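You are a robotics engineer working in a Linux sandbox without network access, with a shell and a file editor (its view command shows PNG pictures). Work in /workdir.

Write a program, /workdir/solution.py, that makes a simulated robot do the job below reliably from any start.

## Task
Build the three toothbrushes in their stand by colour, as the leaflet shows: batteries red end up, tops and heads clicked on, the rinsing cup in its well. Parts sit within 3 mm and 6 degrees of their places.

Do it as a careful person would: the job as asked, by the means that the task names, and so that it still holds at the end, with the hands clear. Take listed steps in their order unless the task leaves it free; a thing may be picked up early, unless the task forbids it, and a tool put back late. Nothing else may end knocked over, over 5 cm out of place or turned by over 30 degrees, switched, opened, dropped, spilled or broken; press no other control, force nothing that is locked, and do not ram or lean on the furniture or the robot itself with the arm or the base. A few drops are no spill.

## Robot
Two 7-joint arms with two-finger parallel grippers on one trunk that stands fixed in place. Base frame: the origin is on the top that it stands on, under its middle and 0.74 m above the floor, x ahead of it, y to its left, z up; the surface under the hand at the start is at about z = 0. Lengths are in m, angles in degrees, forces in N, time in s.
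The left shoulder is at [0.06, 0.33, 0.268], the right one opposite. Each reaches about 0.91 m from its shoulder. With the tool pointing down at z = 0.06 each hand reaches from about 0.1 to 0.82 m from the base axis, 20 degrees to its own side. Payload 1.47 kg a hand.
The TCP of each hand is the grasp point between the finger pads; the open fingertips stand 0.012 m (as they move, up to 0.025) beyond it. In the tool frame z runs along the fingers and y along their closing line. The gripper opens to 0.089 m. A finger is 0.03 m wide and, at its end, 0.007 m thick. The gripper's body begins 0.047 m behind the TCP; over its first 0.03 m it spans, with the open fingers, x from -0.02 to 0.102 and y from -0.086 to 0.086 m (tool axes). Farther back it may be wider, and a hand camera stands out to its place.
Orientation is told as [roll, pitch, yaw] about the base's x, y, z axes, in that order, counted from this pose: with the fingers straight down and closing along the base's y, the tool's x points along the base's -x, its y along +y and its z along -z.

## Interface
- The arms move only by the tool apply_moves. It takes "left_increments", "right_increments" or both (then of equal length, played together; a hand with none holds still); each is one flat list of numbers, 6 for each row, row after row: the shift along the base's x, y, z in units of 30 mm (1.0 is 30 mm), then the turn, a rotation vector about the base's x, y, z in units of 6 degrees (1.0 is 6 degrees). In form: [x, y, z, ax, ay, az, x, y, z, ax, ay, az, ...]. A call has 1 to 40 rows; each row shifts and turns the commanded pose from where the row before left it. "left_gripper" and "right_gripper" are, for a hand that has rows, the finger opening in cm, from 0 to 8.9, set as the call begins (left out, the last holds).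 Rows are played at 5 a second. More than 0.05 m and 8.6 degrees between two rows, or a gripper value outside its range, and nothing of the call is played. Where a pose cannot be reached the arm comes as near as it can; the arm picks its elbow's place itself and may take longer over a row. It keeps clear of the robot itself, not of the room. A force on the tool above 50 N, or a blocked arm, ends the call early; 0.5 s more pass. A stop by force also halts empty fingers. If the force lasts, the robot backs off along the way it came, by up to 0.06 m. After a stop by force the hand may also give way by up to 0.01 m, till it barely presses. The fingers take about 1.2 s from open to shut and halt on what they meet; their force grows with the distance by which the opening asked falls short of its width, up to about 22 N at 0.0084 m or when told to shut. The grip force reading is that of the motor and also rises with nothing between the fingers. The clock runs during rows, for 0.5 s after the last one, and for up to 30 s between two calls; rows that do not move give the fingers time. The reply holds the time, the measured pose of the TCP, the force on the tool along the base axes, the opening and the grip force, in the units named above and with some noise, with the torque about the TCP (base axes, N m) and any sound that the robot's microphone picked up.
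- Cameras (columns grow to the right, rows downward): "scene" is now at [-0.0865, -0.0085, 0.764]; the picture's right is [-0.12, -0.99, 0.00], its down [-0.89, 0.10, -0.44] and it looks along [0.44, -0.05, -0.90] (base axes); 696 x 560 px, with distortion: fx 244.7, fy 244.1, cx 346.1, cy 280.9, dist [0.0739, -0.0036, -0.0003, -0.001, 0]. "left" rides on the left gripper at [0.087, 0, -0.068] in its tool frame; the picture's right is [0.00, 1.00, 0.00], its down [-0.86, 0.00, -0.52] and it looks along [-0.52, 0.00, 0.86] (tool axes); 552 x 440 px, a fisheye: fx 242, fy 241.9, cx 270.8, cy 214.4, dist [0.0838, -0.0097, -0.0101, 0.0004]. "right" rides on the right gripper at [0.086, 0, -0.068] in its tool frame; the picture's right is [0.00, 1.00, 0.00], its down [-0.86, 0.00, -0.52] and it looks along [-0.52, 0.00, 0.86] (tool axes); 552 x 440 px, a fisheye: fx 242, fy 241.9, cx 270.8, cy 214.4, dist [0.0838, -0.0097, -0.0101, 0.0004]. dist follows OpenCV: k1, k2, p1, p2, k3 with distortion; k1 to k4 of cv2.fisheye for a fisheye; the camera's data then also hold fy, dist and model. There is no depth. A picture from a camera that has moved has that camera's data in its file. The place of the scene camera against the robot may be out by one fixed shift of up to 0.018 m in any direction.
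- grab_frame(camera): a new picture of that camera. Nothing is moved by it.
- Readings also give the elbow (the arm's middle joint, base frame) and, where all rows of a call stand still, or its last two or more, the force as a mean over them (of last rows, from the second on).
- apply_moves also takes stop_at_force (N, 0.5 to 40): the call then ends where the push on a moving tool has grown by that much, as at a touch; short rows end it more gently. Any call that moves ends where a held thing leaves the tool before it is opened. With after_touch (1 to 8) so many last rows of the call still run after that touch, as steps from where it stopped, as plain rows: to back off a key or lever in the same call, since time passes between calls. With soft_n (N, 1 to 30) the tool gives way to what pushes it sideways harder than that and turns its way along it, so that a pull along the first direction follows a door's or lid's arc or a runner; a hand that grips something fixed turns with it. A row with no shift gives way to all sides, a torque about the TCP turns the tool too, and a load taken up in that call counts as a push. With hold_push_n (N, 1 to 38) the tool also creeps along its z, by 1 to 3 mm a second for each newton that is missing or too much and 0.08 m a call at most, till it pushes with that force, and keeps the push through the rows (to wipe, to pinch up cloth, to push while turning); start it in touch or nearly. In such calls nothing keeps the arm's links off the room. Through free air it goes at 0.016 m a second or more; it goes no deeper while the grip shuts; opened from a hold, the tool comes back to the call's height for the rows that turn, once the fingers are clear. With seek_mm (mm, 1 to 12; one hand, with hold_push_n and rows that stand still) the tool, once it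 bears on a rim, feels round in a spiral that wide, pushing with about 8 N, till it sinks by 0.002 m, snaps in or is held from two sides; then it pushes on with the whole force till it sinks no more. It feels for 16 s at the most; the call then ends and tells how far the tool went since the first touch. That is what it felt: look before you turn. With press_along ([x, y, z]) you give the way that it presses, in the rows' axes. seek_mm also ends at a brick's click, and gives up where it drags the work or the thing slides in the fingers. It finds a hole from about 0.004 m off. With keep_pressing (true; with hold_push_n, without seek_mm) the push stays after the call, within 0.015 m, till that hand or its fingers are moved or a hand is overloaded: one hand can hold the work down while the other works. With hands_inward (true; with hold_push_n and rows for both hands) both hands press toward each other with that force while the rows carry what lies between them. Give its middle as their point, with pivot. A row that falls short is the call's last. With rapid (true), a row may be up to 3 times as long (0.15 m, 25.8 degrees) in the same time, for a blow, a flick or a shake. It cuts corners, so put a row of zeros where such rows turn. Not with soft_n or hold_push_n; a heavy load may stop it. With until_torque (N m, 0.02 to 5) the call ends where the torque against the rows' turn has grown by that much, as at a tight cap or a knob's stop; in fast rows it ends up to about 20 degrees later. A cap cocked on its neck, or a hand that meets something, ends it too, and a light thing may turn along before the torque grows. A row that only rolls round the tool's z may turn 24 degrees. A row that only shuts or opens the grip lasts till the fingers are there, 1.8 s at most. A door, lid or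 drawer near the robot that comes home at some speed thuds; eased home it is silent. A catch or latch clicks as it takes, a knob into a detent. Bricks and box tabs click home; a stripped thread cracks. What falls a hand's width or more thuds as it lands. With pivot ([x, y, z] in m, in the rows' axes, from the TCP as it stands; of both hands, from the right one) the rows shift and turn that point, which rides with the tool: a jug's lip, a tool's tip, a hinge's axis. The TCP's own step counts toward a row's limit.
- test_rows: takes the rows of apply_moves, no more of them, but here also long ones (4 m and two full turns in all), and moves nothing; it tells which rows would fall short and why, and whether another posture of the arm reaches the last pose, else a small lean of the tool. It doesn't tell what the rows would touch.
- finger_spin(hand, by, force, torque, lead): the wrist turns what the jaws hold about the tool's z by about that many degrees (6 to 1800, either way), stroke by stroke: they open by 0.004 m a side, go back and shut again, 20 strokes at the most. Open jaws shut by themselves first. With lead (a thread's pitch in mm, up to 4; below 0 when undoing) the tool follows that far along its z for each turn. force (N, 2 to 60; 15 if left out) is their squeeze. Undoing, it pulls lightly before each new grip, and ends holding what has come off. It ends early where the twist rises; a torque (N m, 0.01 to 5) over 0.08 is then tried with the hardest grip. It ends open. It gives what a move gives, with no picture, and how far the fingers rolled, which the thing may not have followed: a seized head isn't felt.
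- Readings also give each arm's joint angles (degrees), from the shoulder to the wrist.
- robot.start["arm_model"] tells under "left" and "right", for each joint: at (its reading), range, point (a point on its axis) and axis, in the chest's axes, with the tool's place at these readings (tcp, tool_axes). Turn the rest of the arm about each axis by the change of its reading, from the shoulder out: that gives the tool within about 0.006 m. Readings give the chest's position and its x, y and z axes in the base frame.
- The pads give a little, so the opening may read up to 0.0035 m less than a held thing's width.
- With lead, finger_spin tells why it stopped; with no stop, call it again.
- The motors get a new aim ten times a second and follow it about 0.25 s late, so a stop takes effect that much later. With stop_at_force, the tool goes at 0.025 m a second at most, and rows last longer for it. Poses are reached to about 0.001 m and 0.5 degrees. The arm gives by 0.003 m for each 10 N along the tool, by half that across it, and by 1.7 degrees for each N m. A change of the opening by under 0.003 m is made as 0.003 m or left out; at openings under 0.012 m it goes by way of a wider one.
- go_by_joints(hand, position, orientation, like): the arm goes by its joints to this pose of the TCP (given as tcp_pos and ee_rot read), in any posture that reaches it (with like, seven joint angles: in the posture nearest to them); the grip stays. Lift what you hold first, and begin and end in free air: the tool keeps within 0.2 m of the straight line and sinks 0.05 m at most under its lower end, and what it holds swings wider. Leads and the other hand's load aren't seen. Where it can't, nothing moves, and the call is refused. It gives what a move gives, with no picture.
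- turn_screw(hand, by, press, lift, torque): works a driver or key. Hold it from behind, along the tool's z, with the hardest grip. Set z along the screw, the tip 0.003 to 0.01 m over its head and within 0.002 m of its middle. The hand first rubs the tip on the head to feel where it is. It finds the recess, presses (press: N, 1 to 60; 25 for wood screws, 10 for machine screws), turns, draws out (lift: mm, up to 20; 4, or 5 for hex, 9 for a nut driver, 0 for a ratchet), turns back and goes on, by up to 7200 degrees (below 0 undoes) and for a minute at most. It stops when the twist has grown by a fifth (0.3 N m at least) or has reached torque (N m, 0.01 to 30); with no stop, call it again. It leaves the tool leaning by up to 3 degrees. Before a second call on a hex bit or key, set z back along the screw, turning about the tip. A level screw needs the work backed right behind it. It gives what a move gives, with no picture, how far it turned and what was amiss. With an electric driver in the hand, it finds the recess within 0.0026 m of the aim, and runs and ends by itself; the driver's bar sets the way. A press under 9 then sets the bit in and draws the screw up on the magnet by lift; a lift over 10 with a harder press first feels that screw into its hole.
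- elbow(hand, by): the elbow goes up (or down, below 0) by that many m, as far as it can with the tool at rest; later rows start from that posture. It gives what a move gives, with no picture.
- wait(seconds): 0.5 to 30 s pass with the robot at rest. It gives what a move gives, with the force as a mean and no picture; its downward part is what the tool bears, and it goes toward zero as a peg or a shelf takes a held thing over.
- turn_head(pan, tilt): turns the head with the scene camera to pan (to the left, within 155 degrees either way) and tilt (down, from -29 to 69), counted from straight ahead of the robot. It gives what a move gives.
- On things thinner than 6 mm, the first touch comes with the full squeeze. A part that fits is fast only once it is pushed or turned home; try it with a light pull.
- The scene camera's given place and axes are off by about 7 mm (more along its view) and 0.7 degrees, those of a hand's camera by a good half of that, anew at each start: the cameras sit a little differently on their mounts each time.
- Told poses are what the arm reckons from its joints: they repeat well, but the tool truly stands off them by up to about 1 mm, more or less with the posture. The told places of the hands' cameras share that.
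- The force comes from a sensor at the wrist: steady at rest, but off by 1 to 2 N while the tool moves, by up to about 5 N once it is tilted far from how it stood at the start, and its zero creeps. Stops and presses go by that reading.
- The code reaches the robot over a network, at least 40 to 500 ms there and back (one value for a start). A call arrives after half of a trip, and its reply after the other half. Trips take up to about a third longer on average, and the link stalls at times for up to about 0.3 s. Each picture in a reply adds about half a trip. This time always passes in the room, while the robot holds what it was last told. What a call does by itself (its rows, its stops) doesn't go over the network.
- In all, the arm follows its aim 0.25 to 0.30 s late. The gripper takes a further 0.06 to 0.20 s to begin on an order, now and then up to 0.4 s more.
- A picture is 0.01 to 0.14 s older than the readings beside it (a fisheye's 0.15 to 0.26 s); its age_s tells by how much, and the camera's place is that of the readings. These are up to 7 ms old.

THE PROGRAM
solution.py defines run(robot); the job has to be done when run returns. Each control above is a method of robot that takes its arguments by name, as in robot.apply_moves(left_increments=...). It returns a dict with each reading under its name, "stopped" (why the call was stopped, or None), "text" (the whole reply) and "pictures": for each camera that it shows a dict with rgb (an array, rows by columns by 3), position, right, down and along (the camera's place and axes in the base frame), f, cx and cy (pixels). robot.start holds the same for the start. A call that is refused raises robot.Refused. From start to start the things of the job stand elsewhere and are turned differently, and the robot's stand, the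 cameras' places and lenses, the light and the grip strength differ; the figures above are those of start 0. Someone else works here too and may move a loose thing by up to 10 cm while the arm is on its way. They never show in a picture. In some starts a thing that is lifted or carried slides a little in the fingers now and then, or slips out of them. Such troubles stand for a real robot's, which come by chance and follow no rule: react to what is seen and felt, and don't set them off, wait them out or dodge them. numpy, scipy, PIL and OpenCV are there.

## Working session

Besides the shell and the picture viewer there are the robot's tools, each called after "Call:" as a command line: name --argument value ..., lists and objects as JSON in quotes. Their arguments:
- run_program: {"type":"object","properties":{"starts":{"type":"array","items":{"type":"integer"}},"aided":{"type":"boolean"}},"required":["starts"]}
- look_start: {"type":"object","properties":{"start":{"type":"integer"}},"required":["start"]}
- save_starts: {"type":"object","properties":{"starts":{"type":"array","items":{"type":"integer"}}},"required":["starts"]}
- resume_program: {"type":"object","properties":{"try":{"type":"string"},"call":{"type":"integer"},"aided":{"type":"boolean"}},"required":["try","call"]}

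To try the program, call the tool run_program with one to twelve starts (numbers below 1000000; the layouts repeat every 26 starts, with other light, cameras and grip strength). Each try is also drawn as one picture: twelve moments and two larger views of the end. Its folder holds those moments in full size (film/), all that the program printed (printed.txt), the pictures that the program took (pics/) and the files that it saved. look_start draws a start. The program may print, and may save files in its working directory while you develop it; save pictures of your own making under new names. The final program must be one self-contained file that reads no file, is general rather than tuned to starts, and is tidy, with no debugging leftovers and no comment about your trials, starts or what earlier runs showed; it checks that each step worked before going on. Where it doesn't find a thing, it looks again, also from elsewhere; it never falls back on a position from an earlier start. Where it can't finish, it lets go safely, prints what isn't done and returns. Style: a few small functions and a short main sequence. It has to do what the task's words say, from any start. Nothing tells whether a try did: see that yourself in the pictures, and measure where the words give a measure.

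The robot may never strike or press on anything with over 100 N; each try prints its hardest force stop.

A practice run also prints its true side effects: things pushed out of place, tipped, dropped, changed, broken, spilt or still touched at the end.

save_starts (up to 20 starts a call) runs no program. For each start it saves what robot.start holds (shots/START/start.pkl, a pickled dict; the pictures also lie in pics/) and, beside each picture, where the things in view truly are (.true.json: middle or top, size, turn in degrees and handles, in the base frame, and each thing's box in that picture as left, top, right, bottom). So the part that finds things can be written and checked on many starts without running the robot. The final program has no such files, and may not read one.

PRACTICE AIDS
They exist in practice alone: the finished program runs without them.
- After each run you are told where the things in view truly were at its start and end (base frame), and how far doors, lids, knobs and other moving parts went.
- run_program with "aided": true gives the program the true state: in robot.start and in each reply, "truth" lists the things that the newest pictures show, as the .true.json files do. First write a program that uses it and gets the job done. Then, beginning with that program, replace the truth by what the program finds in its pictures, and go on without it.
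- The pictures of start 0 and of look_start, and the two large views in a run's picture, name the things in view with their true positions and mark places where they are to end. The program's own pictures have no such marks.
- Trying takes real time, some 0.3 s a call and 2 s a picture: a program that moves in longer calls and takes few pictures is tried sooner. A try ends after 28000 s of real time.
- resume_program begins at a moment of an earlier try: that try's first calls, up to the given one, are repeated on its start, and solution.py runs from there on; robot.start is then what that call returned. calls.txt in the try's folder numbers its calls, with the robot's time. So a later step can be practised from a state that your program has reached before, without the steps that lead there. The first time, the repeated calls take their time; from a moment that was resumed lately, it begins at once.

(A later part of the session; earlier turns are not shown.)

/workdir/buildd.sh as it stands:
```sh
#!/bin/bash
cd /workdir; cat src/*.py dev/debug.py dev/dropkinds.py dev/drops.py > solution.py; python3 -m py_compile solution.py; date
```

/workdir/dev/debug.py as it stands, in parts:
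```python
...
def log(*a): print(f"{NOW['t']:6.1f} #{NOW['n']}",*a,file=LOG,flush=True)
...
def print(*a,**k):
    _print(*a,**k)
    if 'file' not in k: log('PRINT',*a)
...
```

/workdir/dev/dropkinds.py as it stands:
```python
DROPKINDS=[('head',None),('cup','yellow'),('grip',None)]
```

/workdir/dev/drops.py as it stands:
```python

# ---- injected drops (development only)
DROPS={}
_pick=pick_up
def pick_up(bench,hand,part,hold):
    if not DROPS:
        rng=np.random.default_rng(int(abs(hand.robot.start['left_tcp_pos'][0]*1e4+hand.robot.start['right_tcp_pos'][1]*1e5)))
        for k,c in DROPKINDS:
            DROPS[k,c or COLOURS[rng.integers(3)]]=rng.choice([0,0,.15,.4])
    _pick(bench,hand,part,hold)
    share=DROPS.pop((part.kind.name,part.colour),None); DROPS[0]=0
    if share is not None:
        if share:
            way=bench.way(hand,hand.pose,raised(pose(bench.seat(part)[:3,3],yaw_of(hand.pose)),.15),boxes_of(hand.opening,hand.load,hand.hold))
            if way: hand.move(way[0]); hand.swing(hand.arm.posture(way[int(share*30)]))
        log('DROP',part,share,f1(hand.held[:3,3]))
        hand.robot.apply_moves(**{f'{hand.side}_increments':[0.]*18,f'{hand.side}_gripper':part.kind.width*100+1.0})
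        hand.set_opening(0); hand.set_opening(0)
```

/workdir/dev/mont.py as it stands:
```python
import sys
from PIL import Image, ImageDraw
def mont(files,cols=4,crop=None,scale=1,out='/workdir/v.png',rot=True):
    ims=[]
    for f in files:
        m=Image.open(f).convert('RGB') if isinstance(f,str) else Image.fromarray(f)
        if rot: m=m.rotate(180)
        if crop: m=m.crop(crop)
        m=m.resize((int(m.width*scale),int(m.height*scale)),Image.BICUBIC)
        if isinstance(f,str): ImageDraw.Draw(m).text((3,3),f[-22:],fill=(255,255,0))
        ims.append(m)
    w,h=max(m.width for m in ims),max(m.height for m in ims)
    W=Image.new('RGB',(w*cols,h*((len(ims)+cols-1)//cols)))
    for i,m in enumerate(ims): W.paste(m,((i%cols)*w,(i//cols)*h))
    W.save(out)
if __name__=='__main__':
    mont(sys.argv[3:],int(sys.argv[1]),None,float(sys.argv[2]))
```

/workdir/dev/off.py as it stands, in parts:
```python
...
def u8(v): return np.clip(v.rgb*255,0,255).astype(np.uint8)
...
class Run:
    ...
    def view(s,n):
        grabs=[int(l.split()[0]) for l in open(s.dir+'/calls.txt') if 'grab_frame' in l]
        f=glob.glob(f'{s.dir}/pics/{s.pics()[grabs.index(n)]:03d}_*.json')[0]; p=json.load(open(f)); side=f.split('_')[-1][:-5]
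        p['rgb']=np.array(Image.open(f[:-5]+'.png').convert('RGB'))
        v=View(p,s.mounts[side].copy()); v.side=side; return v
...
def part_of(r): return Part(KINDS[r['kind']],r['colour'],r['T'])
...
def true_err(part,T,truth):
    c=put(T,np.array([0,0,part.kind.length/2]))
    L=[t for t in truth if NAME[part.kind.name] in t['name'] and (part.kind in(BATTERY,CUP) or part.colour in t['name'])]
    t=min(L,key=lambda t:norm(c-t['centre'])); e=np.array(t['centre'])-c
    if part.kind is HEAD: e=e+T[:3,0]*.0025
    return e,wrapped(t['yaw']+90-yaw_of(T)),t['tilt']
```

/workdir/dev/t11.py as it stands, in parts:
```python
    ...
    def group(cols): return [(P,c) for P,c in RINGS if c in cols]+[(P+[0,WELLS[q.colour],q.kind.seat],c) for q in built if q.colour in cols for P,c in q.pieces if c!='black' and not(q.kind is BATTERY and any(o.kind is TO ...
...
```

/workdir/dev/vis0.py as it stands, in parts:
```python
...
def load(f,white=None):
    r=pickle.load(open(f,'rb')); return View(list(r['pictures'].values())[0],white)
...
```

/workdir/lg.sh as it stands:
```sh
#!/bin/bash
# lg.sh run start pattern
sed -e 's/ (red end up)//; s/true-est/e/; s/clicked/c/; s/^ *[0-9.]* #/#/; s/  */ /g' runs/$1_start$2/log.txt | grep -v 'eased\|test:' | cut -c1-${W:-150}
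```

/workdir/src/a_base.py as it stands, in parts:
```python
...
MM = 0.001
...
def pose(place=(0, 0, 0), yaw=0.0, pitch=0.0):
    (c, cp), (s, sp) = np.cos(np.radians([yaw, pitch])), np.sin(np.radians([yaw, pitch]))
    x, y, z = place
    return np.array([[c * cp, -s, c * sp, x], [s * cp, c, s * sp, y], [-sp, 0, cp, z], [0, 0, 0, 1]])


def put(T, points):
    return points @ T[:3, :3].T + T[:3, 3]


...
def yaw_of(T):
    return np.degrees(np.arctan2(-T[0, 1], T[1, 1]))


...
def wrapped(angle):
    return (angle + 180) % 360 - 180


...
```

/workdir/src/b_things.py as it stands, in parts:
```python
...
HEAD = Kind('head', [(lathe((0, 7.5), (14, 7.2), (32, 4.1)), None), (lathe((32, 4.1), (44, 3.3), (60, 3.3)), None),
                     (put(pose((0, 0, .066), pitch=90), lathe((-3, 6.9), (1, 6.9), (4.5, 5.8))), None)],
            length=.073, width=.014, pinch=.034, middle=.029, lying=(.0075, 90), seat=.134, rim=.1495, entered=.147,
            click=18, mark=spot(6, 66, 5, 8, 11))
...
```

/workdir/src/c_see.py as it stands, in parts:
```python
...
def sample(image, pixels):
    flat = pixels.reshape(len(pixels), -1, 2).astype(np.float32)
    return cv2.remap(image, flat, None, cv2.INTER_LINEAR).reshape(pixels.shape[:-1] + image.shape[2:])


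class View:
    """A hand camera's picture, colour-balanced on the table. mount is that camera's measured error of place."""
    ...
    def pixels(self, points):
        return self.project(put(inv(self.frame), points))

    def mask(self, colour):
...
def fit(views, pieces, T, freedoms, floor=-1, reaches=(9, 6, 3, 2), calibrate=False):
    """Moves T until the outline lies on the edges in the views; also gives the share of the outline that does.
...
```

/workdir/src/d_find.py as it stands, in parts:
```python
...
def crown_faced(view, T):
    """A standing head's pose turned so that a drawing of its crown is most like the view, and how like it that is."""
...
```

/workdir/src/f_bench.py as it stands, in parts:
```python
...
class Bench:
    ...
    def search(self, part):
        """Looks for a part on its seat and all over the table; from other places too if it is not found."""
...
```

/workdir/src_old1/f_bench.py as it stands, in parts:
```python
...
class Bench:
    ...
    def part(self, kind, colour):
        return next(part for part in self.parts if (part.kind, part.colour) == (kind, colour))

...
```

```bash
cd /workdir && sed -i 's/rng.choice(\[0,0,.15,.4\])/rng.choice([0,.3,.5,.7,.85])/' dev/drops.py && echo "DROPKINDS=[('head',None),('cup','yellow'),('grip',None),('battery',None),('top',None)]" > dev/dropkinds.py && ./buildd.sh
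```

```text
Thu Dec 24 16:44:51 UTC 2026
```

Call:
run_program --starts '[44,46,56,57,59,60]' --aided true

```text
start 44: the program ran to its end; ended at 1733 s after 1042 calls; force stops 0; side effects: none; picture: runs/031_start44/film.png
truly, at the start (base frame, m): toothbrush stand middle [0.321, -0.047, 0.015], turned -9.0 degrees; rinsing cup middle [0.219, -0.245, 0.041], turned -141.0 degrees; blue brush grip middle [0.414, 0.352, 0.037], turned 122.0 degrees; battery middle [0.262, -0.338, 0.025], turned 116.0 degrees; pink brush grip middle [0.316, 0.143, 0.037], turned -72.0 degrees; battery middle [0.239, -0.145, 0.025], turned 155.0 degrees; green brush grip middle [0.253, 0.179, 0.037], turned -2.0 degrees; battery middle [0.302, -0.263, 0.025], turned -178.0 degrees; blue motor top middle [0.484, 0.345, 0.014], turned 118.0 degrees; blue brush head middle [0.428, -0.264, 0.054], turned -95.0 degrees; pink motor top middle [0.335, 0.218, 0.014], turned 1.0 degrees; pink brush head middle [0.423, -0.314, 0.054], turned -95.0 degrees; green motor top middle [0.438, 0.172, 0.014], turned 60.0 degrees; green brush head middle [0.432, -0.214, 0.054], turned -95.0 degrees; leaflet middle [0.603, 0.066, 0.133], turned -93.0 degrees; parts block middle [0.401, -0.262, 0.016], turned -95.0 degrees
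truly, at the end (base frame, m): toothbrush stand middle [0.321, -0.047, 0.015], turned -9.0 degrees; rinsing cup middle [0.411, -0.056, 0.051], turned -118.0 degrees; blue brush grip middle [0.225, -0.028, 0.047], turned 52.0 degrees; pink brush grip middle [0.285, -0.037, 0.047], turned -178.0 degrees; green brush grip middle [0.344, -0.046, 0.047], turned -9.0 degrees; blue motor top middle [0.225, -0.028, 0.113], turned -10.0 degrees; blue brush head middle [0.225, -0.03, 0.171], turned -10.0 degrees; pink motor top middle [0.285, -0.037, 0.113], turned -8.0 degrees; pink brush head middle [0.285, -0.039, 0.171], turned -8.0 degrees; green motor top middle [0.344, -0.046, 0.113], turned -9.0 degrees; green brush head middle [0.344, -0.047, 0.171], turned -9.0 degrees; parts block middle [0.401, -0.263, 0.016], turned -95.0 degrees
the pink grip slipped out of the fingers; looking again
the pink battery (red end up) slipped out of the fingers; looking again
the green top slipped out of the fingers; looking again
the blue head slipped out of the fingers; looking again
the yellow cup slipped out of the fingers; looking again
the toothbrushes are built and the cup is in its well

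start 46: the program ran to its end; ended at 2271 s after 1188 calls; force stops 0; side effects: none; picture: runs/031_start46/film.png
truly, at the start (base frame, m): toothbrush stand middle [0.248, 0.046, 0.015], turned 42.0 degrees; rinsing cup middle [0.175, -0.365, 0.041], turned -96.0 degrees; blue brush grip middle [0.569, 0.23, 0.037], turned 58.0 degrees; battery middle [0.38, -0.223, 0.025], turned -81.0 degrees; pink brush grip middle [0.386, 0.335, 0.037], turned -107.0 degrees; battery middle [0.318, -0.233, 0.025], turned -76.0 degrees; green brush grip middle [0.289, 0.225, 0.037], turned -71.0 degrees; battery middle [0.278, -0.308, 0.025], turned -137.0 degrees; blue motor top middle [0.368, 0.446, 0.014], turned -74.0 degrees; blue brush head middle [0.463, -0.197, 0.054], turned -68.0 degrees; pink motor top middle [0.459, 0.083, 0.014], turned -173.0 degrees; pink brush head middle [0.481, -0.244, 0.054], turned -68.0 degrees; green motor top middle [0.472, 0.226, 0.014], turned 163.0 degrees; green brush head middle [0.444, -0.151, 0.054], turned -68.0 degrees; parts block middle [0.438, -0.207, 0.016], turned -68.0 degrees; leaflet middle [0.672, -0.048, 0.133], turned -88.0 degrees
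truly, at the end (base frame, m): toothbrush stand middle [0.248, 0.046, 0.015], turned 42.0 degrees; rinsing cup middle [0.313, 0.109, 0.051], turned 12.0 degrees; blue brush grip middle [0.172, -0.015, 0.047], turned -3.0 degrees; pink brush grip middle [0.217, 0.024, 0.047], turned 102.0 degrees; green brush grip middle [0.262, 0.064, 0.047], turned -104.0 degrees; blue motor top middle [0.172, -0.015, 0.113], turned 43.0 degrees; blue brush head middle [0.173, -0.016, 0.171], turned 39.0 degrees; pink motor top middle [0.217, 0.024, 0.113], turned 41.0 degrees; pink brush head middle [0.219, 0.023, 0.171], turned 41.0 degrees; green motor top middle [0.262, 0.064, 0.113], turned 41.0 degrees; green brush head middle [0.263, 0.063, 0.171], turned 41.0 degrees; parts block middle [0.438, -0.21, 0.016], turned -69.0 degrees
the pink grip slipped out of the fingers; looking again
the blue battery (red end up) slipped out of the fingers; looking again
the pink top slipped out of the fingers; looking again
the blue head slipped out of the fingers; looking again
the blue head slipped out of the fingers; looking again
the yellow cup slipped out of the fingers; looking again
the toothbrushes are built and the cup is in its well

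start 56: the program ran to its end; ended at 1777 s after 1069 calls; force stops 0; side effects: none; picture: runs/031_start56/film.png
truly, at the start (base frame, m): toothbrush stand middle [0.198, -0.062, 0.015], turned 14.0 degrees; rinsing cup middle [0.129, -0.43, 0.041], turned -29.0 degrees; blue brush grip middle [0.223, 0.061, 0.037], turned -29.0 degrees; battery middle [0.532, -0.085, 0.025], turned 5.0 degrees; pink brush grip middle [0.384, 0.004, 0.037], turned -16.0 degrees; battery middle [0.419, -0.346, 0.025], turned -155.0 degrees; green brush grip middle [0.479, 0.204, 0.037], turned 177.0 degrees; battery middle [0.327, -0.202, 0.025], turned -99.0 degrees; blue motor top middle [0.402, 0.274, 0.014], turned 41.0 degrees; blue brush head middle [0.535, -0.282, 0.054], turned -101.0 degrees; pink motor top middle [0.351, 0.079, 0.014], turned -52.0 degrees; pink brush head middle [0.525, -0.331, 0.054], turned -101.0 degrees; green motor top middle [0.3, 0.132, 0.014], turned 106.0 degrees; green brush head middle [0.544, -0.232, 0.054], turned -101.0 degrees; leaflet middle [0.663, 0.066, 0.133], turned -89.0 degrees; parts block middle [0.509, -0.277, 0.016], turned -101.0 degrees
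truly, at the end (base frame, m): toothbrush stand middle [0.198, -0.062, 0.015], turned 14.0 degrees; rinsing cup middle [0.285, -0.035, 0.051], turned 59.0 degrees; blue brush grip middle [0.103, -0.082, 0.047], turned -15.0 degrees; pink brush grip middle [0.162, -0.067, 0.047], turned -1.0 degrees; green brush grip middle [0.22, -0.052, 0.047], turned 133.0 degrees; blue motor top middle [0.103, -0.082, 0.113], turned 14.0 degrees; blue brush head middle [0.104, -0.083, 0.171], turned 14.0 degrees; pink motor top middle [0.162, -0.067, 0.113], turned 15.0 degrees; pink brush head middle [0.162, -0.069, 0.171], turned 14.0 degrees; green motor top middle [0.22, -0.052, 0.113], turned 14.0 degrees; green brush head middle [0.22, -0.054, 0.171], turned 15.0 degrees; parts block middle [0.508, -0.277, 0.016], turned -101.0 degrees
the pink grip slipped out of the fingers; looking again
the pink battery (red end up) slipped out of the fingers; looking again
the blue top slipped out of the fingers; looking again
the green head slipped out of the fingers; looking again
the yellow cup slipped out of the fingers; looking again
the toothbrushes are built and the cup is in its well

start 57: the program ran to its end; ended at 2582 s after 1282 calls; force stops 0; side effects: none; picture: runs/031_start57/film.png
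truly, at the start (base frame, m): toothbrush stand middle [0.229, -0.038, 0.015], turned -16.0 degrees; rinsing cup middle [0.166, -0.3, 0.041], turned 88.0 degrees; blue brush grip middle [0.457, 0.004, 0.037], turned 162.0 degrees; battery middle [0.183, -0.159, 0.025], turned -144.0 degrees; pink brush grip middle [0.237, 0.178, 0.037], turned 49.0 degrees; battery middle [0.288, -0.226, 0.025], turned 99.0 degrees; green brush grip middle [0.318, 0.1, 0.037], turned 51.0 degrees; battery middle [0.453, -0.075, 0.025], turned 23.0 degrees; blue motor top middle [0.286, 0.329, 0.014], turned -83.0 degrees; blue brush head middle [0.427, -0.258, 0.054], turned -83.0 degrees; pink motor top middle [0.434, 0.171, 0.014], turned 144.0 degrees; pink brush head middle [0.433, -0.307, 0.054], turned -82.0 degrees; green motor top middle [0.508, 0.244, 0.014], turned 97.0 degrees; green brush head middle [0.42, -0.208, 0.054], turned -83.0 degrees; parts block middle [0.4, -0.261, 0.016], turned -83.0 degrees; leaflet middle [0.666, 0.045, 0.133], turned -91.0 degrees
truly, at the end (base frame, m): toothbrush stand middle [0.229, -0.038, 0.015], turned -16.0 degrees; rinsing cup middle [0.166, -0.3, 0.041], turned 88.0 degrees; blue brush grip middle [0.136, -0.007, 0.047], turned 172.0 degrees; pink brush grip middle [0.194, -0.023, 0.047], turned 17.0 degrees; green brush grip middle [0.252, -0.04, 0.047], turned 59.0 degrees; blue motor top middle [0.136, -0.007, 0.113], turned -17.0 degrees; blue brush head middle [0.136, -0.008, 0.171], turned -16.0 degrees; pink motor top middle [0.194, -0.023, 0.113], turned -16.0 degrees; pink brush head middle [0.314, -0.137, 0.008], turned -75.0 degrees; green motor top middle [0.252, -0.04, 0.113], turned -17.0 degrees; green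 brush head middle [0.252, -0.041, 0.171], turned -16.0 degrees; parts block middle [0.4, -0.261, 0.016], turned -83.0 degrees
the blue grip slipped out of the fingers; looking again
the pink battery (red end up) slipped out of the fingers; looking again
the green battery (red end up) is nowhere to be seen; looking again
the pink top slipped out of the fingers; looking again
the pink head slipped out of the fingers; looking again
the pink head slipped out of the fingers; looking again
no hand can get at the pink head; looking again
no hand can get at the pink head; looking again
no hand can get at the pink head; looking again
no hand can get at the pink head; looking again
no hand can get at the pink head; looking again
no hand can get at the pink head; looking again
no hand can get at the pink head; looking again
giving up: the pink head cannot be built in
not done: pink head, yellow cup

start 59: the program ran to its end; ended at 1841 s after 1067 calls; force stops 1, the hardest at 50 N; side effects: none; picture: runs/031_start59/film.png
truly, at the start (base frame, m): toothbrush stand middle [0.379, -0.165, 0.015], turned -164.0 degrees; rinsing cup middle [0.296, -0.53, 0.041], turned -140.0 degrees; blue brush grip middle [0.173, 0.225, 0.037], turned 125.0 degrees; battery middle [0.334, -0.339, 0.025], turned -34.0 degrees; pink brush grip middle [0.389, 0.078, 0.037], turned -15.0 degrees; battery middle [0.238, -0.44, 0.025], turned -83.0 degrees; green brush grip middle [0.265, 0.286, 0.037], turned 129.0 degrees; battery middle [0.212, -0.207, 0.025], turned 54.0 degrees; blue motor top middle [0.47, 0.2, 0.014], turned -3.0 degrees; blue brush head middle [0.462, -0.42, 0.054], turned -99.0 degrees; pink motor top middle [0.306, -0.021, 0.037],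 turned -87.0 degrees; pink brush head middle [0.454, -0.47, 0.054], turned -99.0 degrees; green motor top middle [0.319, 0.035, 0.037], turned -76.0 degrees; green brush head middle [0.469, -0.371, 0.054], turned -99.0 degrees; leaflet middle [0.651, -0.159, 0.133], turned -86.0 degrees; parts block middle [0.436, -0.416, 0.016], turned -99.0 degrees
truly, at the end (base frame, m): toothbrush stand middle [0.379, -0.165, 0.015], turned -164.0 degrees; rinsing cup middle [0.293, -0.193, 0.051], turned 97.0 degrees; blue brush grip middle [0.475, -0.142, 0.047], turned -106.0 degrees; pink brush grip middle [0.417, -0.158, 0.047], turned 78.0 degrees; green brush grip middle [0.359, -0.175, 0.047], turned 121.0 degrees; blue motor top middle [0.475, -0.142, 0.113], turned -165.0 degrees; blue brush head middle [0.474, -0.14, 0.171], turned -169.0 degrees; pink motor top middle [0.417, -0.158, 0.113], turned -165.0 degrees; pink brush head middle [0.417, -0.157, 0.171], turned -165.0 degrees; green motor top middle [0.359, -0.175, 0.113], turned -165.0 degrees; green brush head middle [0.359, -0.173, 0.171], turned -167.0 degrees; parts block middle [0.435, -0.418, 0.016], turned -99.0 degrees
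the pink grip slipped out of the fingers; looking again
the blue battery (red end up) slipped out of the fingers; looking again
the green top slipped out of the fingers; looking again
the green head slipped out of the fingers; looking again
the yellow cup slipped out of the fingers; looking again
the toothbrushes are built and the cup is in its well

start 60: the program ran to its end; ended at 2456 s after 1397 calls; force stops 0; side effects: none; picture: runs/031_start60/film.png
truly, at the start (base frame, m): toothbrush stand middle [0.226, 0.132, 0.015], turned 140.0 degrees; rinsing cup middle [0.336, -0.335, 0.041], turned -132.0 degrees; blue brush grip middle [0.336, 0.304, 0.037], turned -108.0 degrees; battery middle [0.125, -0.179, 0.025], turned 115.0 degrees; pink brush grip middle [0.497, 0.326, 0.037], turned 91.0 degrees; battery middle [0.521, -0.064, 0.025], turned -38.0 degrees; green brush grip middle [0.232, 0.499, 0.037], turned -99.0 degrees; battery middle [0.406, 0.051, 0.025], turned 66.0 degrees; blue motor top middle [0.48, 0.404, 0.014], turned 138.0 degrees; blue brush head middle [0.408, -0.183, 0.054], turned -99.0 degrees; pink motor top middle [0.446, 0.233, 0.014], turned 105.0 degrees; pink brush head middle [0.4, -0.232, 0.054], turned -99.0 degrees; green motor top middle [0.361, 0.382, 0.014], turned -116.0 degrees; green brush head middle [0.416, -0.133, 0.054], turned -99.0 degrees; leaflet middle [0.66, 0.115, 0.133], turned -90.0 degrees; parts block middle [0.382, -0.179, 0.016], turned -99.0 degrees
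truly, at the end (base frame, m): toothbrush stand middle [0.226, 0.132, 0.015], turned 140.0 degrees; rinsing cup middle [0.154, 0.187, 0.051], turned -163.0 degrees; blue brush grip middle [0.298, 0.066, 0.047], turned -149.0 degrees; pink brush grip middle [0.251, 0.105, 0.047], turned 36.0 degrees; green brush grip middle [0.205, 0.144, 0.047], turned 172.0 degrees; blue motor top middle [0.298, 0.066, 0.113], turned 139.0 degrees; blue brush head middle [0.299, 0.067, 0.171], turned 142.0 degrees; pink motor top middle [0.251, 0.105, 0.113], turned 139.0 degrees; pink brush head middle [0.252, 0.107, 0.171], turned 140.0 degrees; green motor top middle [0.205, 0.144, 0.113], turned 139.0 degrees; green brush head middle [0.207, 0.145, 0.171], turned 139.0 degrees
the green grip slipped out of the fingers; looking again
the blue battery (red end up) slipped out of the fingers; looking again
the blue top slipped out of the fingers; looking again
the green top slipped out of the fingers; looking again
the blue head slipped out of the fingers; looking again
the yellow cup slipped out of the fingers; looking again
the right hand did not get where it was going; looking again
the fingers met something on their way down to the yellow cup; looking again
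the toothbrushes are built and the cup is in its well
```

```bash
cd /workdir && echo 59; ./lg.sh 031 59 | grep -B12 -A8 '50 N\|force on the tool' | cut -c1-190 | head -60; ./lg.sh 031 59 | grep -A14 'PLAN blue head' | cut -c1-170; echo 60; ./lg.sh 031 60 | sed -n '/DROP yellow/,$p' | head -50 | cut -c1-170
```

```text
59
#751 relocated green head 0.92 (470.7 -373.0 18.0) e (0.8 0.7 -0.5) tilt 0 dyaw -1
#757 DROP green head 0.5 (431.6 -259.6 192.1)
#758 txt: heard: thud
#759 PRINT the green head slipped out of the fingers; looking again
#788 fallen green head 0.75 taken True (449.9 -261.9 6.8) (-13.7 93.5) e (-1.9 -1.8 3.5) tilt 93
#795 stand 0.81 (-0.6 1.8) 0.4
#795 seated green head 0.00 0.00 (357.7 -174.9 134.0) e (127.0 -97.5 -162.5) tilt 93 dyaw 60
#809 fallen green head 0.66 taken False (452.0 -262.1 7.3) (-14.0 93.7) e (-4.0 -1.6 3.0) tilt 93
#809 found green head (449.9 -261.9 6.8) (-13.7 93.5) e (-1.9 -1.8 3.5) tilt 93
#810 PLAN green head right cost 3.8 from (45.7 -26.4 3.0) tw 28 p 16 to (26.0 -5.1 3.1) tw 32 p 20
#815 relocated green head 0.77 (447.8 -261.5 6.8) e (0.2 -2.2 3.5) tilt 93
#817 posture right [0.1511, -0.322, 0.551] [ 6. 8. -1. 152. -48. 7. 66.]
#823 txt: stopped in row 10 (right hand): the force on the tool passed its limit at 50 N (the readings are from after the stop); the commanded pose is
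#823 set foot (255.7 -55.0 5.9) Fz 1.7 o 14.9
#830 PLAN green head left cost 3.5 from (28.7 -3.6 3.0) tw -115 p 50 to (29.7 0.0 3.7) tw -103 p -40
#836 relocated green head 0.77 (256.6 -55.4 7.5) e (2.2 -2.3 0.5) tilt 93
#845 set foot (320.3 -0.1 -0.6) Fz 0.5 o 11.9
#860 relocated green head 0.73 (318.6 0.3 0.0) e (-0.6 -2.8 -0.5) tilt 0 dyaw 94
#860 faced green head 0.97 (318.6 0.3 0.0) e (1.9 -0.3 -0.5) tilt 0 dyaw 3
#869 relocated green head 0.77 (317.4 0.4 0.0) e (3.1 -0.4 -0.5) tilt 0 dyaw 3
#869 faced green head 0.94 (317.4 0.4 0.0) e (3.1 -0.2 -0.5) tilt 0 dyaw -2
#675 PLAN blue head right cost 6.6 from (46.2 -42.1 6.2) tw -4 p -0 to (47.3 -14.3 17.8) tw 98 p -0
#680 relocated blue head 0.90 (463.0 -421.3 18.0) e (1.5 0.9 -0.5) tilt 0 dyaw -1
#688 held 0.62 o 12.9 slid (-0.7 -0.2 -3.8) e (1.6 -1.3 1.2) tilt 0 dyaw -5
#688 stand 0.90 (0.5 0.1) -0.1
#691 felt foot (470.2 -144.2 149.0) Fz 0.5 o 12.9
#694 held 0.60 o 12.9 slid (0.0 -0.6 -0.0) e (1.6 -0.3 0.5) tilt 0 dyaw -5
#694 stand 0.90 (-0.0 0.2) 0.0
#700 lowered foot (474.2 -142.2 145.3) Fz 0.5 o 12.9
#701 txt: heard: snap
#701 pressed foot (477.3 -141.1 133.3) Fz 17.7 o 12.9
#709 stand 0.86 (0.6 -0.2) -0.0
#709 seated blue head 0.97 1.00 (474.2 -141.9 133.3) e (0.5 -0.5 1.2) tilt 0 dyaw -5
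#712 PLAN pink head right cost 3.0 from (45.5 -47.0 6.2) tw -11 p -0 to (41.6 -15.9 17.8) tw 100 p -0
#717 relocated pink head 0.82 (455.0 -471.4 18.0) e (0.4 0.0 -0.5) tilt 0 dyaw -1
#725 held 0.86 o 13.5 slid (-0.9 -0.4 -0.6) e (0.8 -0.6 0.6) tilt 0 dyaw -0
60
#1083 DROP yellow cup 0.7 (323.0 58.0 257.0)
#1084 txt: heard: thud, thud
#1085 PRINT the yellow cup slipped out of the fingers; looking again
#1114 fallen yellow cup 0.84 taken False (542.2 -130.4 24.7) (-32.4 87.0) e (0.3 -0.7 0.2) tilt 87
#1114 found yellow cup (542.8 -130.4 22.7) (-32.7 85.5) e (-0.2 -0.6 1.1) tilt 87
#1123 stand 0.83 (0.6 0.4) 0.4
#1123 seated yellow cup 0.00 0.00 (155.3 187.0 10.0) e (421.7 -340.0 -24.0) tilt 87
#1137 fallen yellow cup 0.85 taken False (542.3 -130.1 25.7) (-32.6 88.0) e (0.2 -0.9 -0.1) tilt 87
#1137 found yellow cup (542.8 -130.4 22.7) (-32.7 85.5) e (-0.2 -0.6 1.1) tilt 87
#1138 PLAN yellow cup right cost 6.5 from (56.1 -14.2 4.0) tw -119 p -20 to (51.0 -14.3 4.0) tw -88 p -20
#1143 relocated yellow cup 0.66 (543.0 -130.3 22.7) e (-0.4 -0.7 1.1) tilt 87
#1151 set foot (499.5 -124.7 22.5) Fz 0.5 o 52.7
#1157 PLAN yellow cup right cost 3.2 from (52.6 -17.0 4.1) tw 62 p -40 to (50.8 -19.3 5.4) tw 67 p 46
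#1162 relocated yellow cup 0.76 (503.7 -121.7 22.7) e (-0.1 -0.5 1.1) tilt 87
#1171 set foot (519.9 -200.5 1.1) Fz 0.2 o 54.4
#1183 PLAN yellow cup right cost 19.4 from (52.0 -20.0 7.5) tw 136 p -0 to (15.5 18.7 8.5) tw 150 p -0
#1188 relocated yellow cup 0.59 (521.1 -200.4 0.0) e (-0.1 -0.6 0.0) tilt 0
#1194 REFUSED go_by_joints it found no way there; nothing moved
#1201 txt: right hand out of reach, approached as far as the arm can: row 1 (row 1: the arm would meet the other arm; short by 0.012 m and 1.0 degrees
#1201 PRINT the right hand did not get where it was going; looking again
#1202 PLAN yellow cup right cost 3.7 from (26.8 14.1 32.0) tw 147 p -0 to (24.0 -4.0 7.5) tw 118 p -0
#1205 set foot (240.0 -40.3 -0.1) Fz 0.1 o 57.2
#1239 fallen yellow cup 0.75 taken False (240.9 -40.6 -2.2) (0.0 0.0) e (-0.9 -0.4 2.2) tilt 0
#1239 found yellow cup (241.5 -40.6 0.0) (0.0 0.0) e (-1.5 -0.4 0.0) tilt 0
#1248 stand 0.82 (0.6 0.3) 0.4
#1248 seated yellow cup 0.00 0.00 (155.3 186.8 10.0) e (84.7 -227.8 -10.0) tilt 0
#1257 PLAN yellow cup left cost 2.7 from (24.2 -4.1 7.5) tw 64 p -0 to (32.0 24.0 7.5) tw -101 p -0
#1263 relocated yellow cup 0.58 (241.2 -41.1 0.0) e (-1.2 0.1 0.0) tilt 0
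#1271 set foot (320.1 239.9 -0.2) Fz 0.3 o 56.9
#1282 PLAN yellow cup right cost 23.8 from (32.0 24.0 7.5) tw 140 p -0 to (15.5 18.7 8.5) tw 149 p -0
#1288 relocated yellow cup 0.66 (321.4 241.9 0.0) e (-1.4 0.1 0.0) tilt 0
#1290 PRINT the fingers met something on their way down to the yellow cup; looking again
#1323 fallen yellow cup 0.75 taken False (261.0 242.0 -1.9) (0.0 0.0) e (-1.0 -1.0 1.9) tilt 0
#1323 found yellow cup (261.3 241.8 0.0) (0.0 0.0) e (-1.3 -0.8 0.0) tilt 0
#1332 stand 0.84 (0.5 0.7) 0.3
#1332 seated yellow cup 0.00 0.00 (155.3 187.2 10.0) e (104.7 53.8 -10.0) tilt 0
#1338 PLAN yellow cup right cost 30.0 from (26.1 24.2 7.5) tw 146 p -0 to (15.5 18.7 8.5) tw 150 p -0
#1344 relocated yellow cup 0.59 (260.7 241.8 0.0) e (-0.7 -0.8 0.0) tilt 0
#1353 held 0.47 o 57.2 slid (1.0 0.7 -0.3) e (-0.6 -0.7 0.7) tilt 0
#1353 stand 0.84 (-0.5 0.7) 0.1
#1357 lowered foot (155.2 188.4 9.6) Fz 0.4 o 57.2
#1361 stand 0.85 (-0.1 0.2) -0.0
#1361 seated yellow cup 0.61 0.78 (154.4 188.8 8.6) e (-0.4 -1.8 1.4) tilt 0
#1374 stand 0.76 (1.5 -0.3) -0.6
#1374 seated blue head 0.66 0.18 (298.9 67.4 133.7) e (-1.5 -2.3 0.8) tilt 0 dyaw 3
#1381 stand 0.77 (-0.1 0.1) 0.1
#1381 seated pink head 0.57 0.23 (252.7 106.8 133.9) e (-2.3 -1.7 0.6) tilt 0 dyaw 0
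#1388 stand 0.80 (-0.4 0.2) 0.1
#1388 seated green head 0.67 0.22 (206.8 145.7 133.9) e (-1.5 -2.6 0.6) tilt 1 dyaw -1
#1397 stand 0.77 (-0.2 -0.8) 0.2
```

```bash
cd /workdir && echo 57; ./lg.sh 031 57 | sed -n '/DROP pink batt/,/PLAN blue top/p' | grep -v 'stand\|lowered\|held' | cut -c1-170;  ./lg.sh 031 57 | sed -n '/DROP pink head/,$p' | grep -v 'stand\|lowered\|held\|seated' | head -24 | cut -c1-170
```

```text
57
#266 DROP pink battery 0.5 (319.2 -21.8 136.4)
#267 txt: heard: thud
#268 PRINT the pink battery slipped out of the fingers; looking again
#298 fallen pink battery 0.69 taken False (288.0 -224.4 0.4) (0.0 0.0) e (-0.0 -1.6 -0.4) tilt 0
#298 found pink battery (288.0 -224.4 0.0) (0.0 0.0) e (-0.0 -1.6 0.0) tilt 0
#307 seated pink battery 0.43 0.00 (193.1 -25.1 44.6) e (-56.1 18.1 1.4) tilt 0
#308 PLAN pink battery right cost 0.2 from (28.8 -22.4 6.0) tw 85 p -0 to (19.4 -2.3 10.6) tw 83 p -0
#313 relocated pink battery 0.82 (288.9 -224.5 0.0) e (-0.9 -1.5 0.0) tilt 0
#328 seated pink battery 0.58 0.40 (195.1 -22.0 45.6) e (-0.1 -1.0 0.4) tilt 0
#357 fallen green battery 0.04 taken False (134.4 -34.9 -8.4) (43.7 33.5) e (-7.4 18.4 58.6) tilt 0
#366 seated green battery 0.00 0.00 (252.0 -40.0 46.0) e (-57.0 17.0 0.0) tilt 0
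#392 fallen green battery 0.16 taken False (149.8 -5.2 38.7) (-37.2 114.6) e (27.1 -4.1 42.7) tilt 0
#401 seated green battery 0.00 0.00 (252.0 -39.5 46.0) e (-57.0 16.5 0.0) tilt 0
#401 PRINT the green battery is nowhere to be seen; looking again
#405 slow hop 1.5 [-4.8, -39.2, -0.8, 138.9, -0.7, 80.4, -155.2] [41.4, -14.5, 0.5, 120.1, 0.0, 74.5, -138.2]
#436 seated green battery 0.00 0.00 (251.9 -39.5 46.0) e (-56.9 16.5 0.0) tilt 0
#462 fallen green battery 0.75 taken True (320.6 -20.8 31.2) (0.0 0.0) e (0.4 -1.2 -1.2) tilt 0
#471 seated green battery 0.00 0.00 (252.2 -39.6 46.0) e (-57.2 16.6 0.0) tilt 0
#472 PLAN green battery left cost 0.0 from (32.1 -2.1 9.1) tw 35 p -0 to (25.2 -4.0 10.6) tw 31 p -0
#478 relocated green battery 0.83 (321.9 -21.8 31.2) e (-0.9 -0.2 -1.2) tilt 0
#497 seated green battery 0.58 0.46 (252.5 -40.2 45.4) e (0.5 -0.8 0.6) tilt 0
#501 PLAN blue top left cost 3.9 from (28.7 32.8 2.9) tw 136 p 55 to (28.0 37.6 3.7) tw 48 p -39
#900 DROP pink head 0.5 (354.4 -123.9 188.8)
#901 txt: heard: thud
#902 PRINT the pink head slipped out of the fingers; looking again
#932 fallen pink head 0.75 taken True (348.5 -125.4 7.5) (-163.7 85.9) e (-0.3 1.0 -2.1) tilt 87
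#955 fallen pink head 0.59 taken False (345.8 -126.4 7.2) (-163.9 86.7) e (2.6 1.9 -1.3) tilt 87
#955 found pink head (348.5 -125.4 7.5) (-163.7 85.9) e (-0.3 1.0 -2.1) tilt 87
#955 PRINT no hand can get at the pink head; looking again
#956 PLAN green head right cost 0.3 from (42.1 -20.6 6.2) tw 12 p -0 to (25.2 -3.9 17.8) tw -17 p -0
#961 relocated green head 0.92 (421.6 -206.2 18.0) e (0.9 -1.4 -0.5) tilt 0 dyaw -0
#972 felt foot (256.5 -38.9 149.3) Fz 0.8 o 13.7
#978 txt: heard: snap
#978 pressed foot (254.4 -34.1 133.2) Fz 17.9 o 13.7
#1014 fallen pink head 0.72 taken True (348.7 -124.9 7.1) (-163.6 85.7) e (-0.5 0.6 -1.9) tilt 87
#1037 fallen pink head 0.69 taken False (349.4 -125.3 7.4) (-164.2 87.1) e (-1.0 0.6 -1.3) tilt 87
#1037 found pink head (348.7 -124.9 7.1) (-163.6 85.7) e (-0.5 0.6 -1.9) tilt 87
#1037 PRINT no hand can get at the pink head; looking again
#1063 fallen pink head 0.72 taken True (348.4 -125.0 8.3) (-163.5 86.8) e (-0.1 0.7 -2.3) tilt 87
#1069 slow hop 1.5 [67.2, -19.0, 1.8, 131.8, 0.4, 67.1, -37.1] [16.1, -27.6, 0.8, 132.7, 0.3, 74.9, -51.4]
#1086 fallen pink head 0.67 taken False (349.4 -125.3 7.2) (-164.0 86.9) e (-1.1 0.7 -1.2) tilt 87
#1086 found pink head (348.4 -125.0 8.3) (-163.5 86.8) e (-0.1 0.7 -2.3) tilt 87
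#1086 PRINT no hand can get at the pink head; looking again
#1112 fallen pink head 0.74 taken True (348.4 -125.1 7.6) (-163.5 86.4) e (-0.2 0.9 -1.9) tilt 87
#1135 fallen pink head 0.71 taken False (349.3 -125.3 7.2) (-164.0 87.0) e (-0.9 0.7 -1.2) tilt 87
#1135 found pink head (348.4 -125.1 7.6) (-163.5 86.4) e (-0.2 0.9 -1.9) tilt 87
```

```bash
cd /workdir/dev && cat > t28.py <<'E'
from off import *
E=[];ims=[];out=[]
for d in sorted(glob.glob('/workdir/runs/026_*')+glob.glob('/workdir/runs/03[01]_*')+glob.glob('/workdir/runs/025_*')):
    if 'start23' in d or d.endswith('031_start60'): continue
    R=Run(os.path.basename(d)); recs=[r for r in R.rec if r.get('kind')=='head' and r['tag']=='over']
    for r in recs[1::2]:
        v=R.view(r['pic']); part=part_of(r); cl=r['hand'][:3,1]; fr=np.zeros((3,6)); fr[:,:3]=[0,0,0],2*MM*cl,2*MM*np.cross(cl,[0,0,1])
        T,m=fit([v],part.pieces,r['T'],fr,HEAD.rim,(12,8,5,3,2))
        e,dy,tilt=true_err(part,T,r['truth']); F,s=crown_faced(v,T); est=wrapped(yaw_of(F)-yaw_of(T))
        back=abs(yaw_of(r['hold']))>90
        E.append((back,dy,est,est-dy,s,tilt)); out.append(dict(picture=v.picture,mount=v.mount,T=T,dy=dy,back=back,colour=r['colour'],hand=r['hand']))
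        if len(E)%9==0:
            c=v.pixels(put(T,np.array([[0,0,.066]])))[0].astype(int); ims.append(cv2.resize(u8(v)[c[1]-70:c[1]+70,c[0]-70:c[0]+70],None,fx=2.5,fy=2.5,interpolation=cv2.INTER_CUBIC))
pickle.dump(out,open('held_heads.pkl','wb'))
E=np.array(E)
for b in (0,1):
    e=E[E[:,0]==b]; print(b,len(e),'true dy',np.percentile(abs(e[:,1]),[50,90,100]),'err',np.percentile(abs(e[:,3]),[50,90,100]),'mean',e[:,3].mean(),np.percentile(e[:,4],[0,50]))
print(E[abs(E[:,1])>=2.5]); mont(ims[:8],4)
E
python3 t28.py
```

```text
0 5 true dy [0.69 5.73 7.36] err [0.84 1.24 1.26] mean -0.4243006087837614 [0.08 0.1 ]
1 66 true dy [0.45 1.03 4.5 ] err [24.3  30.07 44.02] mean -4.027106836597144 [0.2  0.31]
[[  0.     3.3    3.7    0.4    0.11   1.  ]
 [  0.     7.36   8.16   0.81   0.14   1.  ]
 [  1.     3.28 -19.27 -22.55   0.24   0.  ]
 [  1.     3.62  30.35  26.73   0.27   2.  ]
 [  1.    -4.5   15.06  19.57   0.37   0.  ]]
```

View /workdir/v.png

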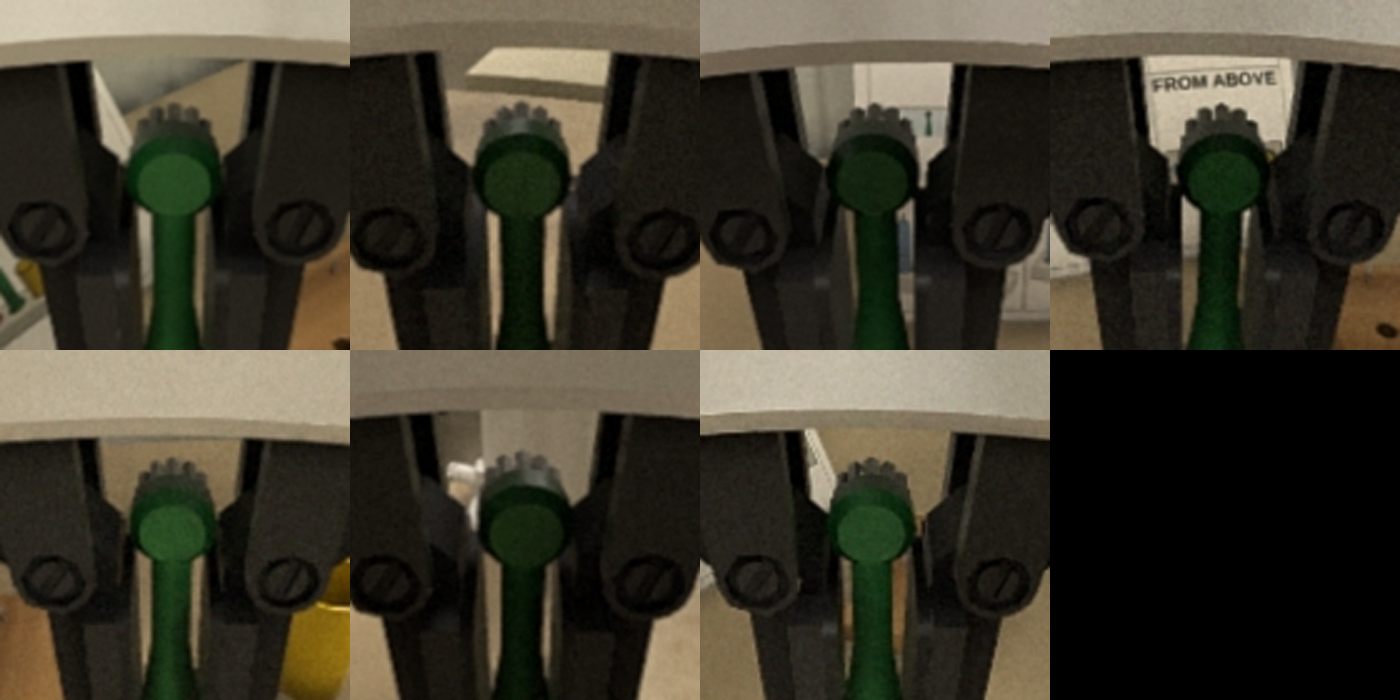

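```bash
cd /workdir && cat > dev/t29.py <<'E'
import glob,re
rows=[]
for f in sorted(glob.glob('/workdir/runs/0*/log.txt')):
    prev=None
    for l in open(f):
        m=re.search(r'relocated \w+ (top|head) .* tilt 0 dyaw (-?\d+)',l)
        if m: prev=m.group(1),int(m.group(2)); continue
        m=re.search(r'held \S+ o \S+ slid \((.*?)\).* tilt (\d+) dyaw (-?\d+)',l)
        if m and prev: rows.append((f.split('/')[-2],prev[0],int(m.group(3))-prev[1],int(m.group(2)),m.group(1))); prev=None
print(len(rows),sum(r[1]=='head' for r in rows))
for r in rows:
    if abs(r[2])>=2 or r[3]>=2 or abs(float(r[4].split()[2]))>3.5: print(r)
E
python3 dev/t29.py
```

```text
228 107
('017_start2', 'head', 1, 1, '1.3 0.4 -3.6')
('017_start3', 'top', -4, 0, '2.1 0.2 -3.7')
('017_start3', 'head', 2, 0, '3.1 0.7 -2.2')
('024_start13', 'top', 3, 0, '-1.5 0.7 -3.1')
('024_start13', 'top', 2, 0, '-0.2 -2.2 -5.9')
('024_start13', 'head', 0, 1, '-1.8 0.7 -3.6')
('024_start5', 'head', -1, 2, '-1.7 0.2 -0.8')
('025_start10', 'head', 0, 2, '-1.1 1.8 -2.3')
('026_start32', 'top', 2, 0, '-1.9 -1.2 -3.6')
('026_start42', 'head', 0, 1, '1.8 0.8 -3.6')
('030_start46', 'top', 6, 0, '-0.0 -1.7 -5.2')
('030_start47', 'top', -5, 1, '-0.3 -1.2 0.1')
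('030_start48', 'head', 0, 0, '-1.5 0.0 -3.8')
('030_start51', 'head', 0, 1, '-0.8 1.4 -4.4')
('031_start59', 'head', -4, 0, '-0.7 -0.2 -3.8')
('031_start60', 'head', 1, 2, '1.6 0.8 -0.0')
```

```bash
cd /workdir/dev && cat > t30.py <<'E'
from off import *
D=pickle.load(open('held_heads.pkl','rb'))
def ringpts(xs,rs,angs): return np.array([(x,r*np.sin(a),66.4+r*np.cos(a)) for x in xs for r in rs for a in np.radians(angs)])*MM
def est(o,xs,rs,amax,s1,s2,show=False):
    v=View(o['picture'],o['mount'].copy()); T=o['T']
    L=np.log(v.rgb.mean(2)+.03); F=cv2.GaussianBlur(L,(0,0),s1)-cv2.GaussianBlur(L,(0,0),s2)
    own=v.mask(o['colour']); C=cv2.GaussianBlur(v.rgb/(v.rgb.sum(2,keepdims=True)+.05),(0,0),.8)
    def asym(img,P,X):
        a,b=(sample(img,v.pixels(put(X,P*[1,s,1]))).reshape(len(P),-1) for s in (1,-1))
        a,b=a-a.mean(0),b-b.mean(0)
        return ((a-b)**2).sum()/((a**2).sum()+(b**2).sum())
    disc=ringpts([2],np.arange(3,8.1,.5),range(40,141,10))
    ys=np.arange(-1.5,1.51,.05); y=ys[np.argmin([asym(C,disc,T@pose((0,y*MM,0))) for y in ys])]
    P=ringpts(xs,rs,np.arange(2,amax,4)); turns=np.arange(-12,12.1,.5)
    c=[asym(F,P,T@pose((.002,y*MM,0),t)@pose((-.002,0,0))) for t in turns]
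    return turns[np.argmin(c)],min(c),y
B=[o for o in D if o['back']]; dy=np.array([o['dy'] for o in B]); big=abs(dy)>2.5
print(dy[big])
for xs,rs,amax in [([-10,-9,-8],np.arange(4.5,8.1,.5),50),([-10,-9,-8],np.arange(4.5,8.1,.5),70),([-10,-8,-6],[6,7],60),([-10],np.arange(4,8.1,.5),60)]:
  for s1,s2 in ((.6,2.5),(.8,6),(.8,30)):
    E=np.array([est(o,xs,rs,amax,s1,s2) for o in B]); e=E[:,0]-dy
    print(xs,amax,s1,s2,'mean',e.mean().round(1),np.percentile(abs(e),[50,90,100]),E[big,0],np.percentile(E[:,1],[50,90,100]),E[:,2].std().round(2))
E
python3 t30.py
```

```text
[ 3.28  3.62 -4.5 ]
[-10, -9, -8] 50 0.6 2.5 mean -0.3 [0.96 4.4  9.89] [-1.5  5.  -5.5] [0.23 0.52 0.69] 0.27
[-10, -9, -8] 50 0.8 6 mean -0.0 [ 1.    4.97 10.28] [-7.   5.  -5.5] [0.14 0.4  0.78] 0.27
[-10, -9, -8] 50 0.8 30 mean 0.1 [ 0.98  5.04 10.83] [-1.  5. -5.] [0.07 0.34 0.72] 0.27
[-10, -9, -8] 70 0.6 2.5 mean -0.2 [ 0.6   3.35 11.63] [-1.  5. -5.] [0.23 0.53 0.77] 0.27
[-10, -9, -8] 70 0.8 6 mean 0.1 [0.65 2.96 7.77] [-0.5  4.5 -5. ] [0.16 0.48 0.96] 0.27
[-10, -9, -8] 70 0.8 30 mean 0.4 [ 0.8   2.03 10.39] [ 4.5  4.5 -5. ] [0.07 0.34 0.73] 0.27
[-10, -8, -6] 60 0.6 2.5 mean 0.0 [0.98 2.85 7.27] [ 6.5  5.5 -5.5] [0.17 0.53 0.65] 0.27
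[-10, -8, -6] 60 0.8 6 mean 0.7 [ 0.99  4.04 11.89] [ 6.5  5.5 -5.5] [0.14 0.45 0.66] 0.27
[-10, -8, -6] 60 0.8 30 mean 0.7 [ 1.    4.15 11.89] [ 6.5  5.  -5.5] [0.08 0.38 0.73] 0.27
[-10] 60 0.6 2.5 mean 0.0 [ 0.64  3.47 11.63] [-1.  5. -5.] [0.22 0.52 0.72] 0.27
[-10] 60 0.8 6 mean -0.1 [ 0.62  5.22 15.28] [-12.    4.5  -5. ] [0.15 0.42 0.88] 0.27
[-10] 60 0.8 30 mean 0.1 [0.66 2.66 9.83] [-0.5  4.5 -5. ] [0.06 0.32 0.65] 0.27
```

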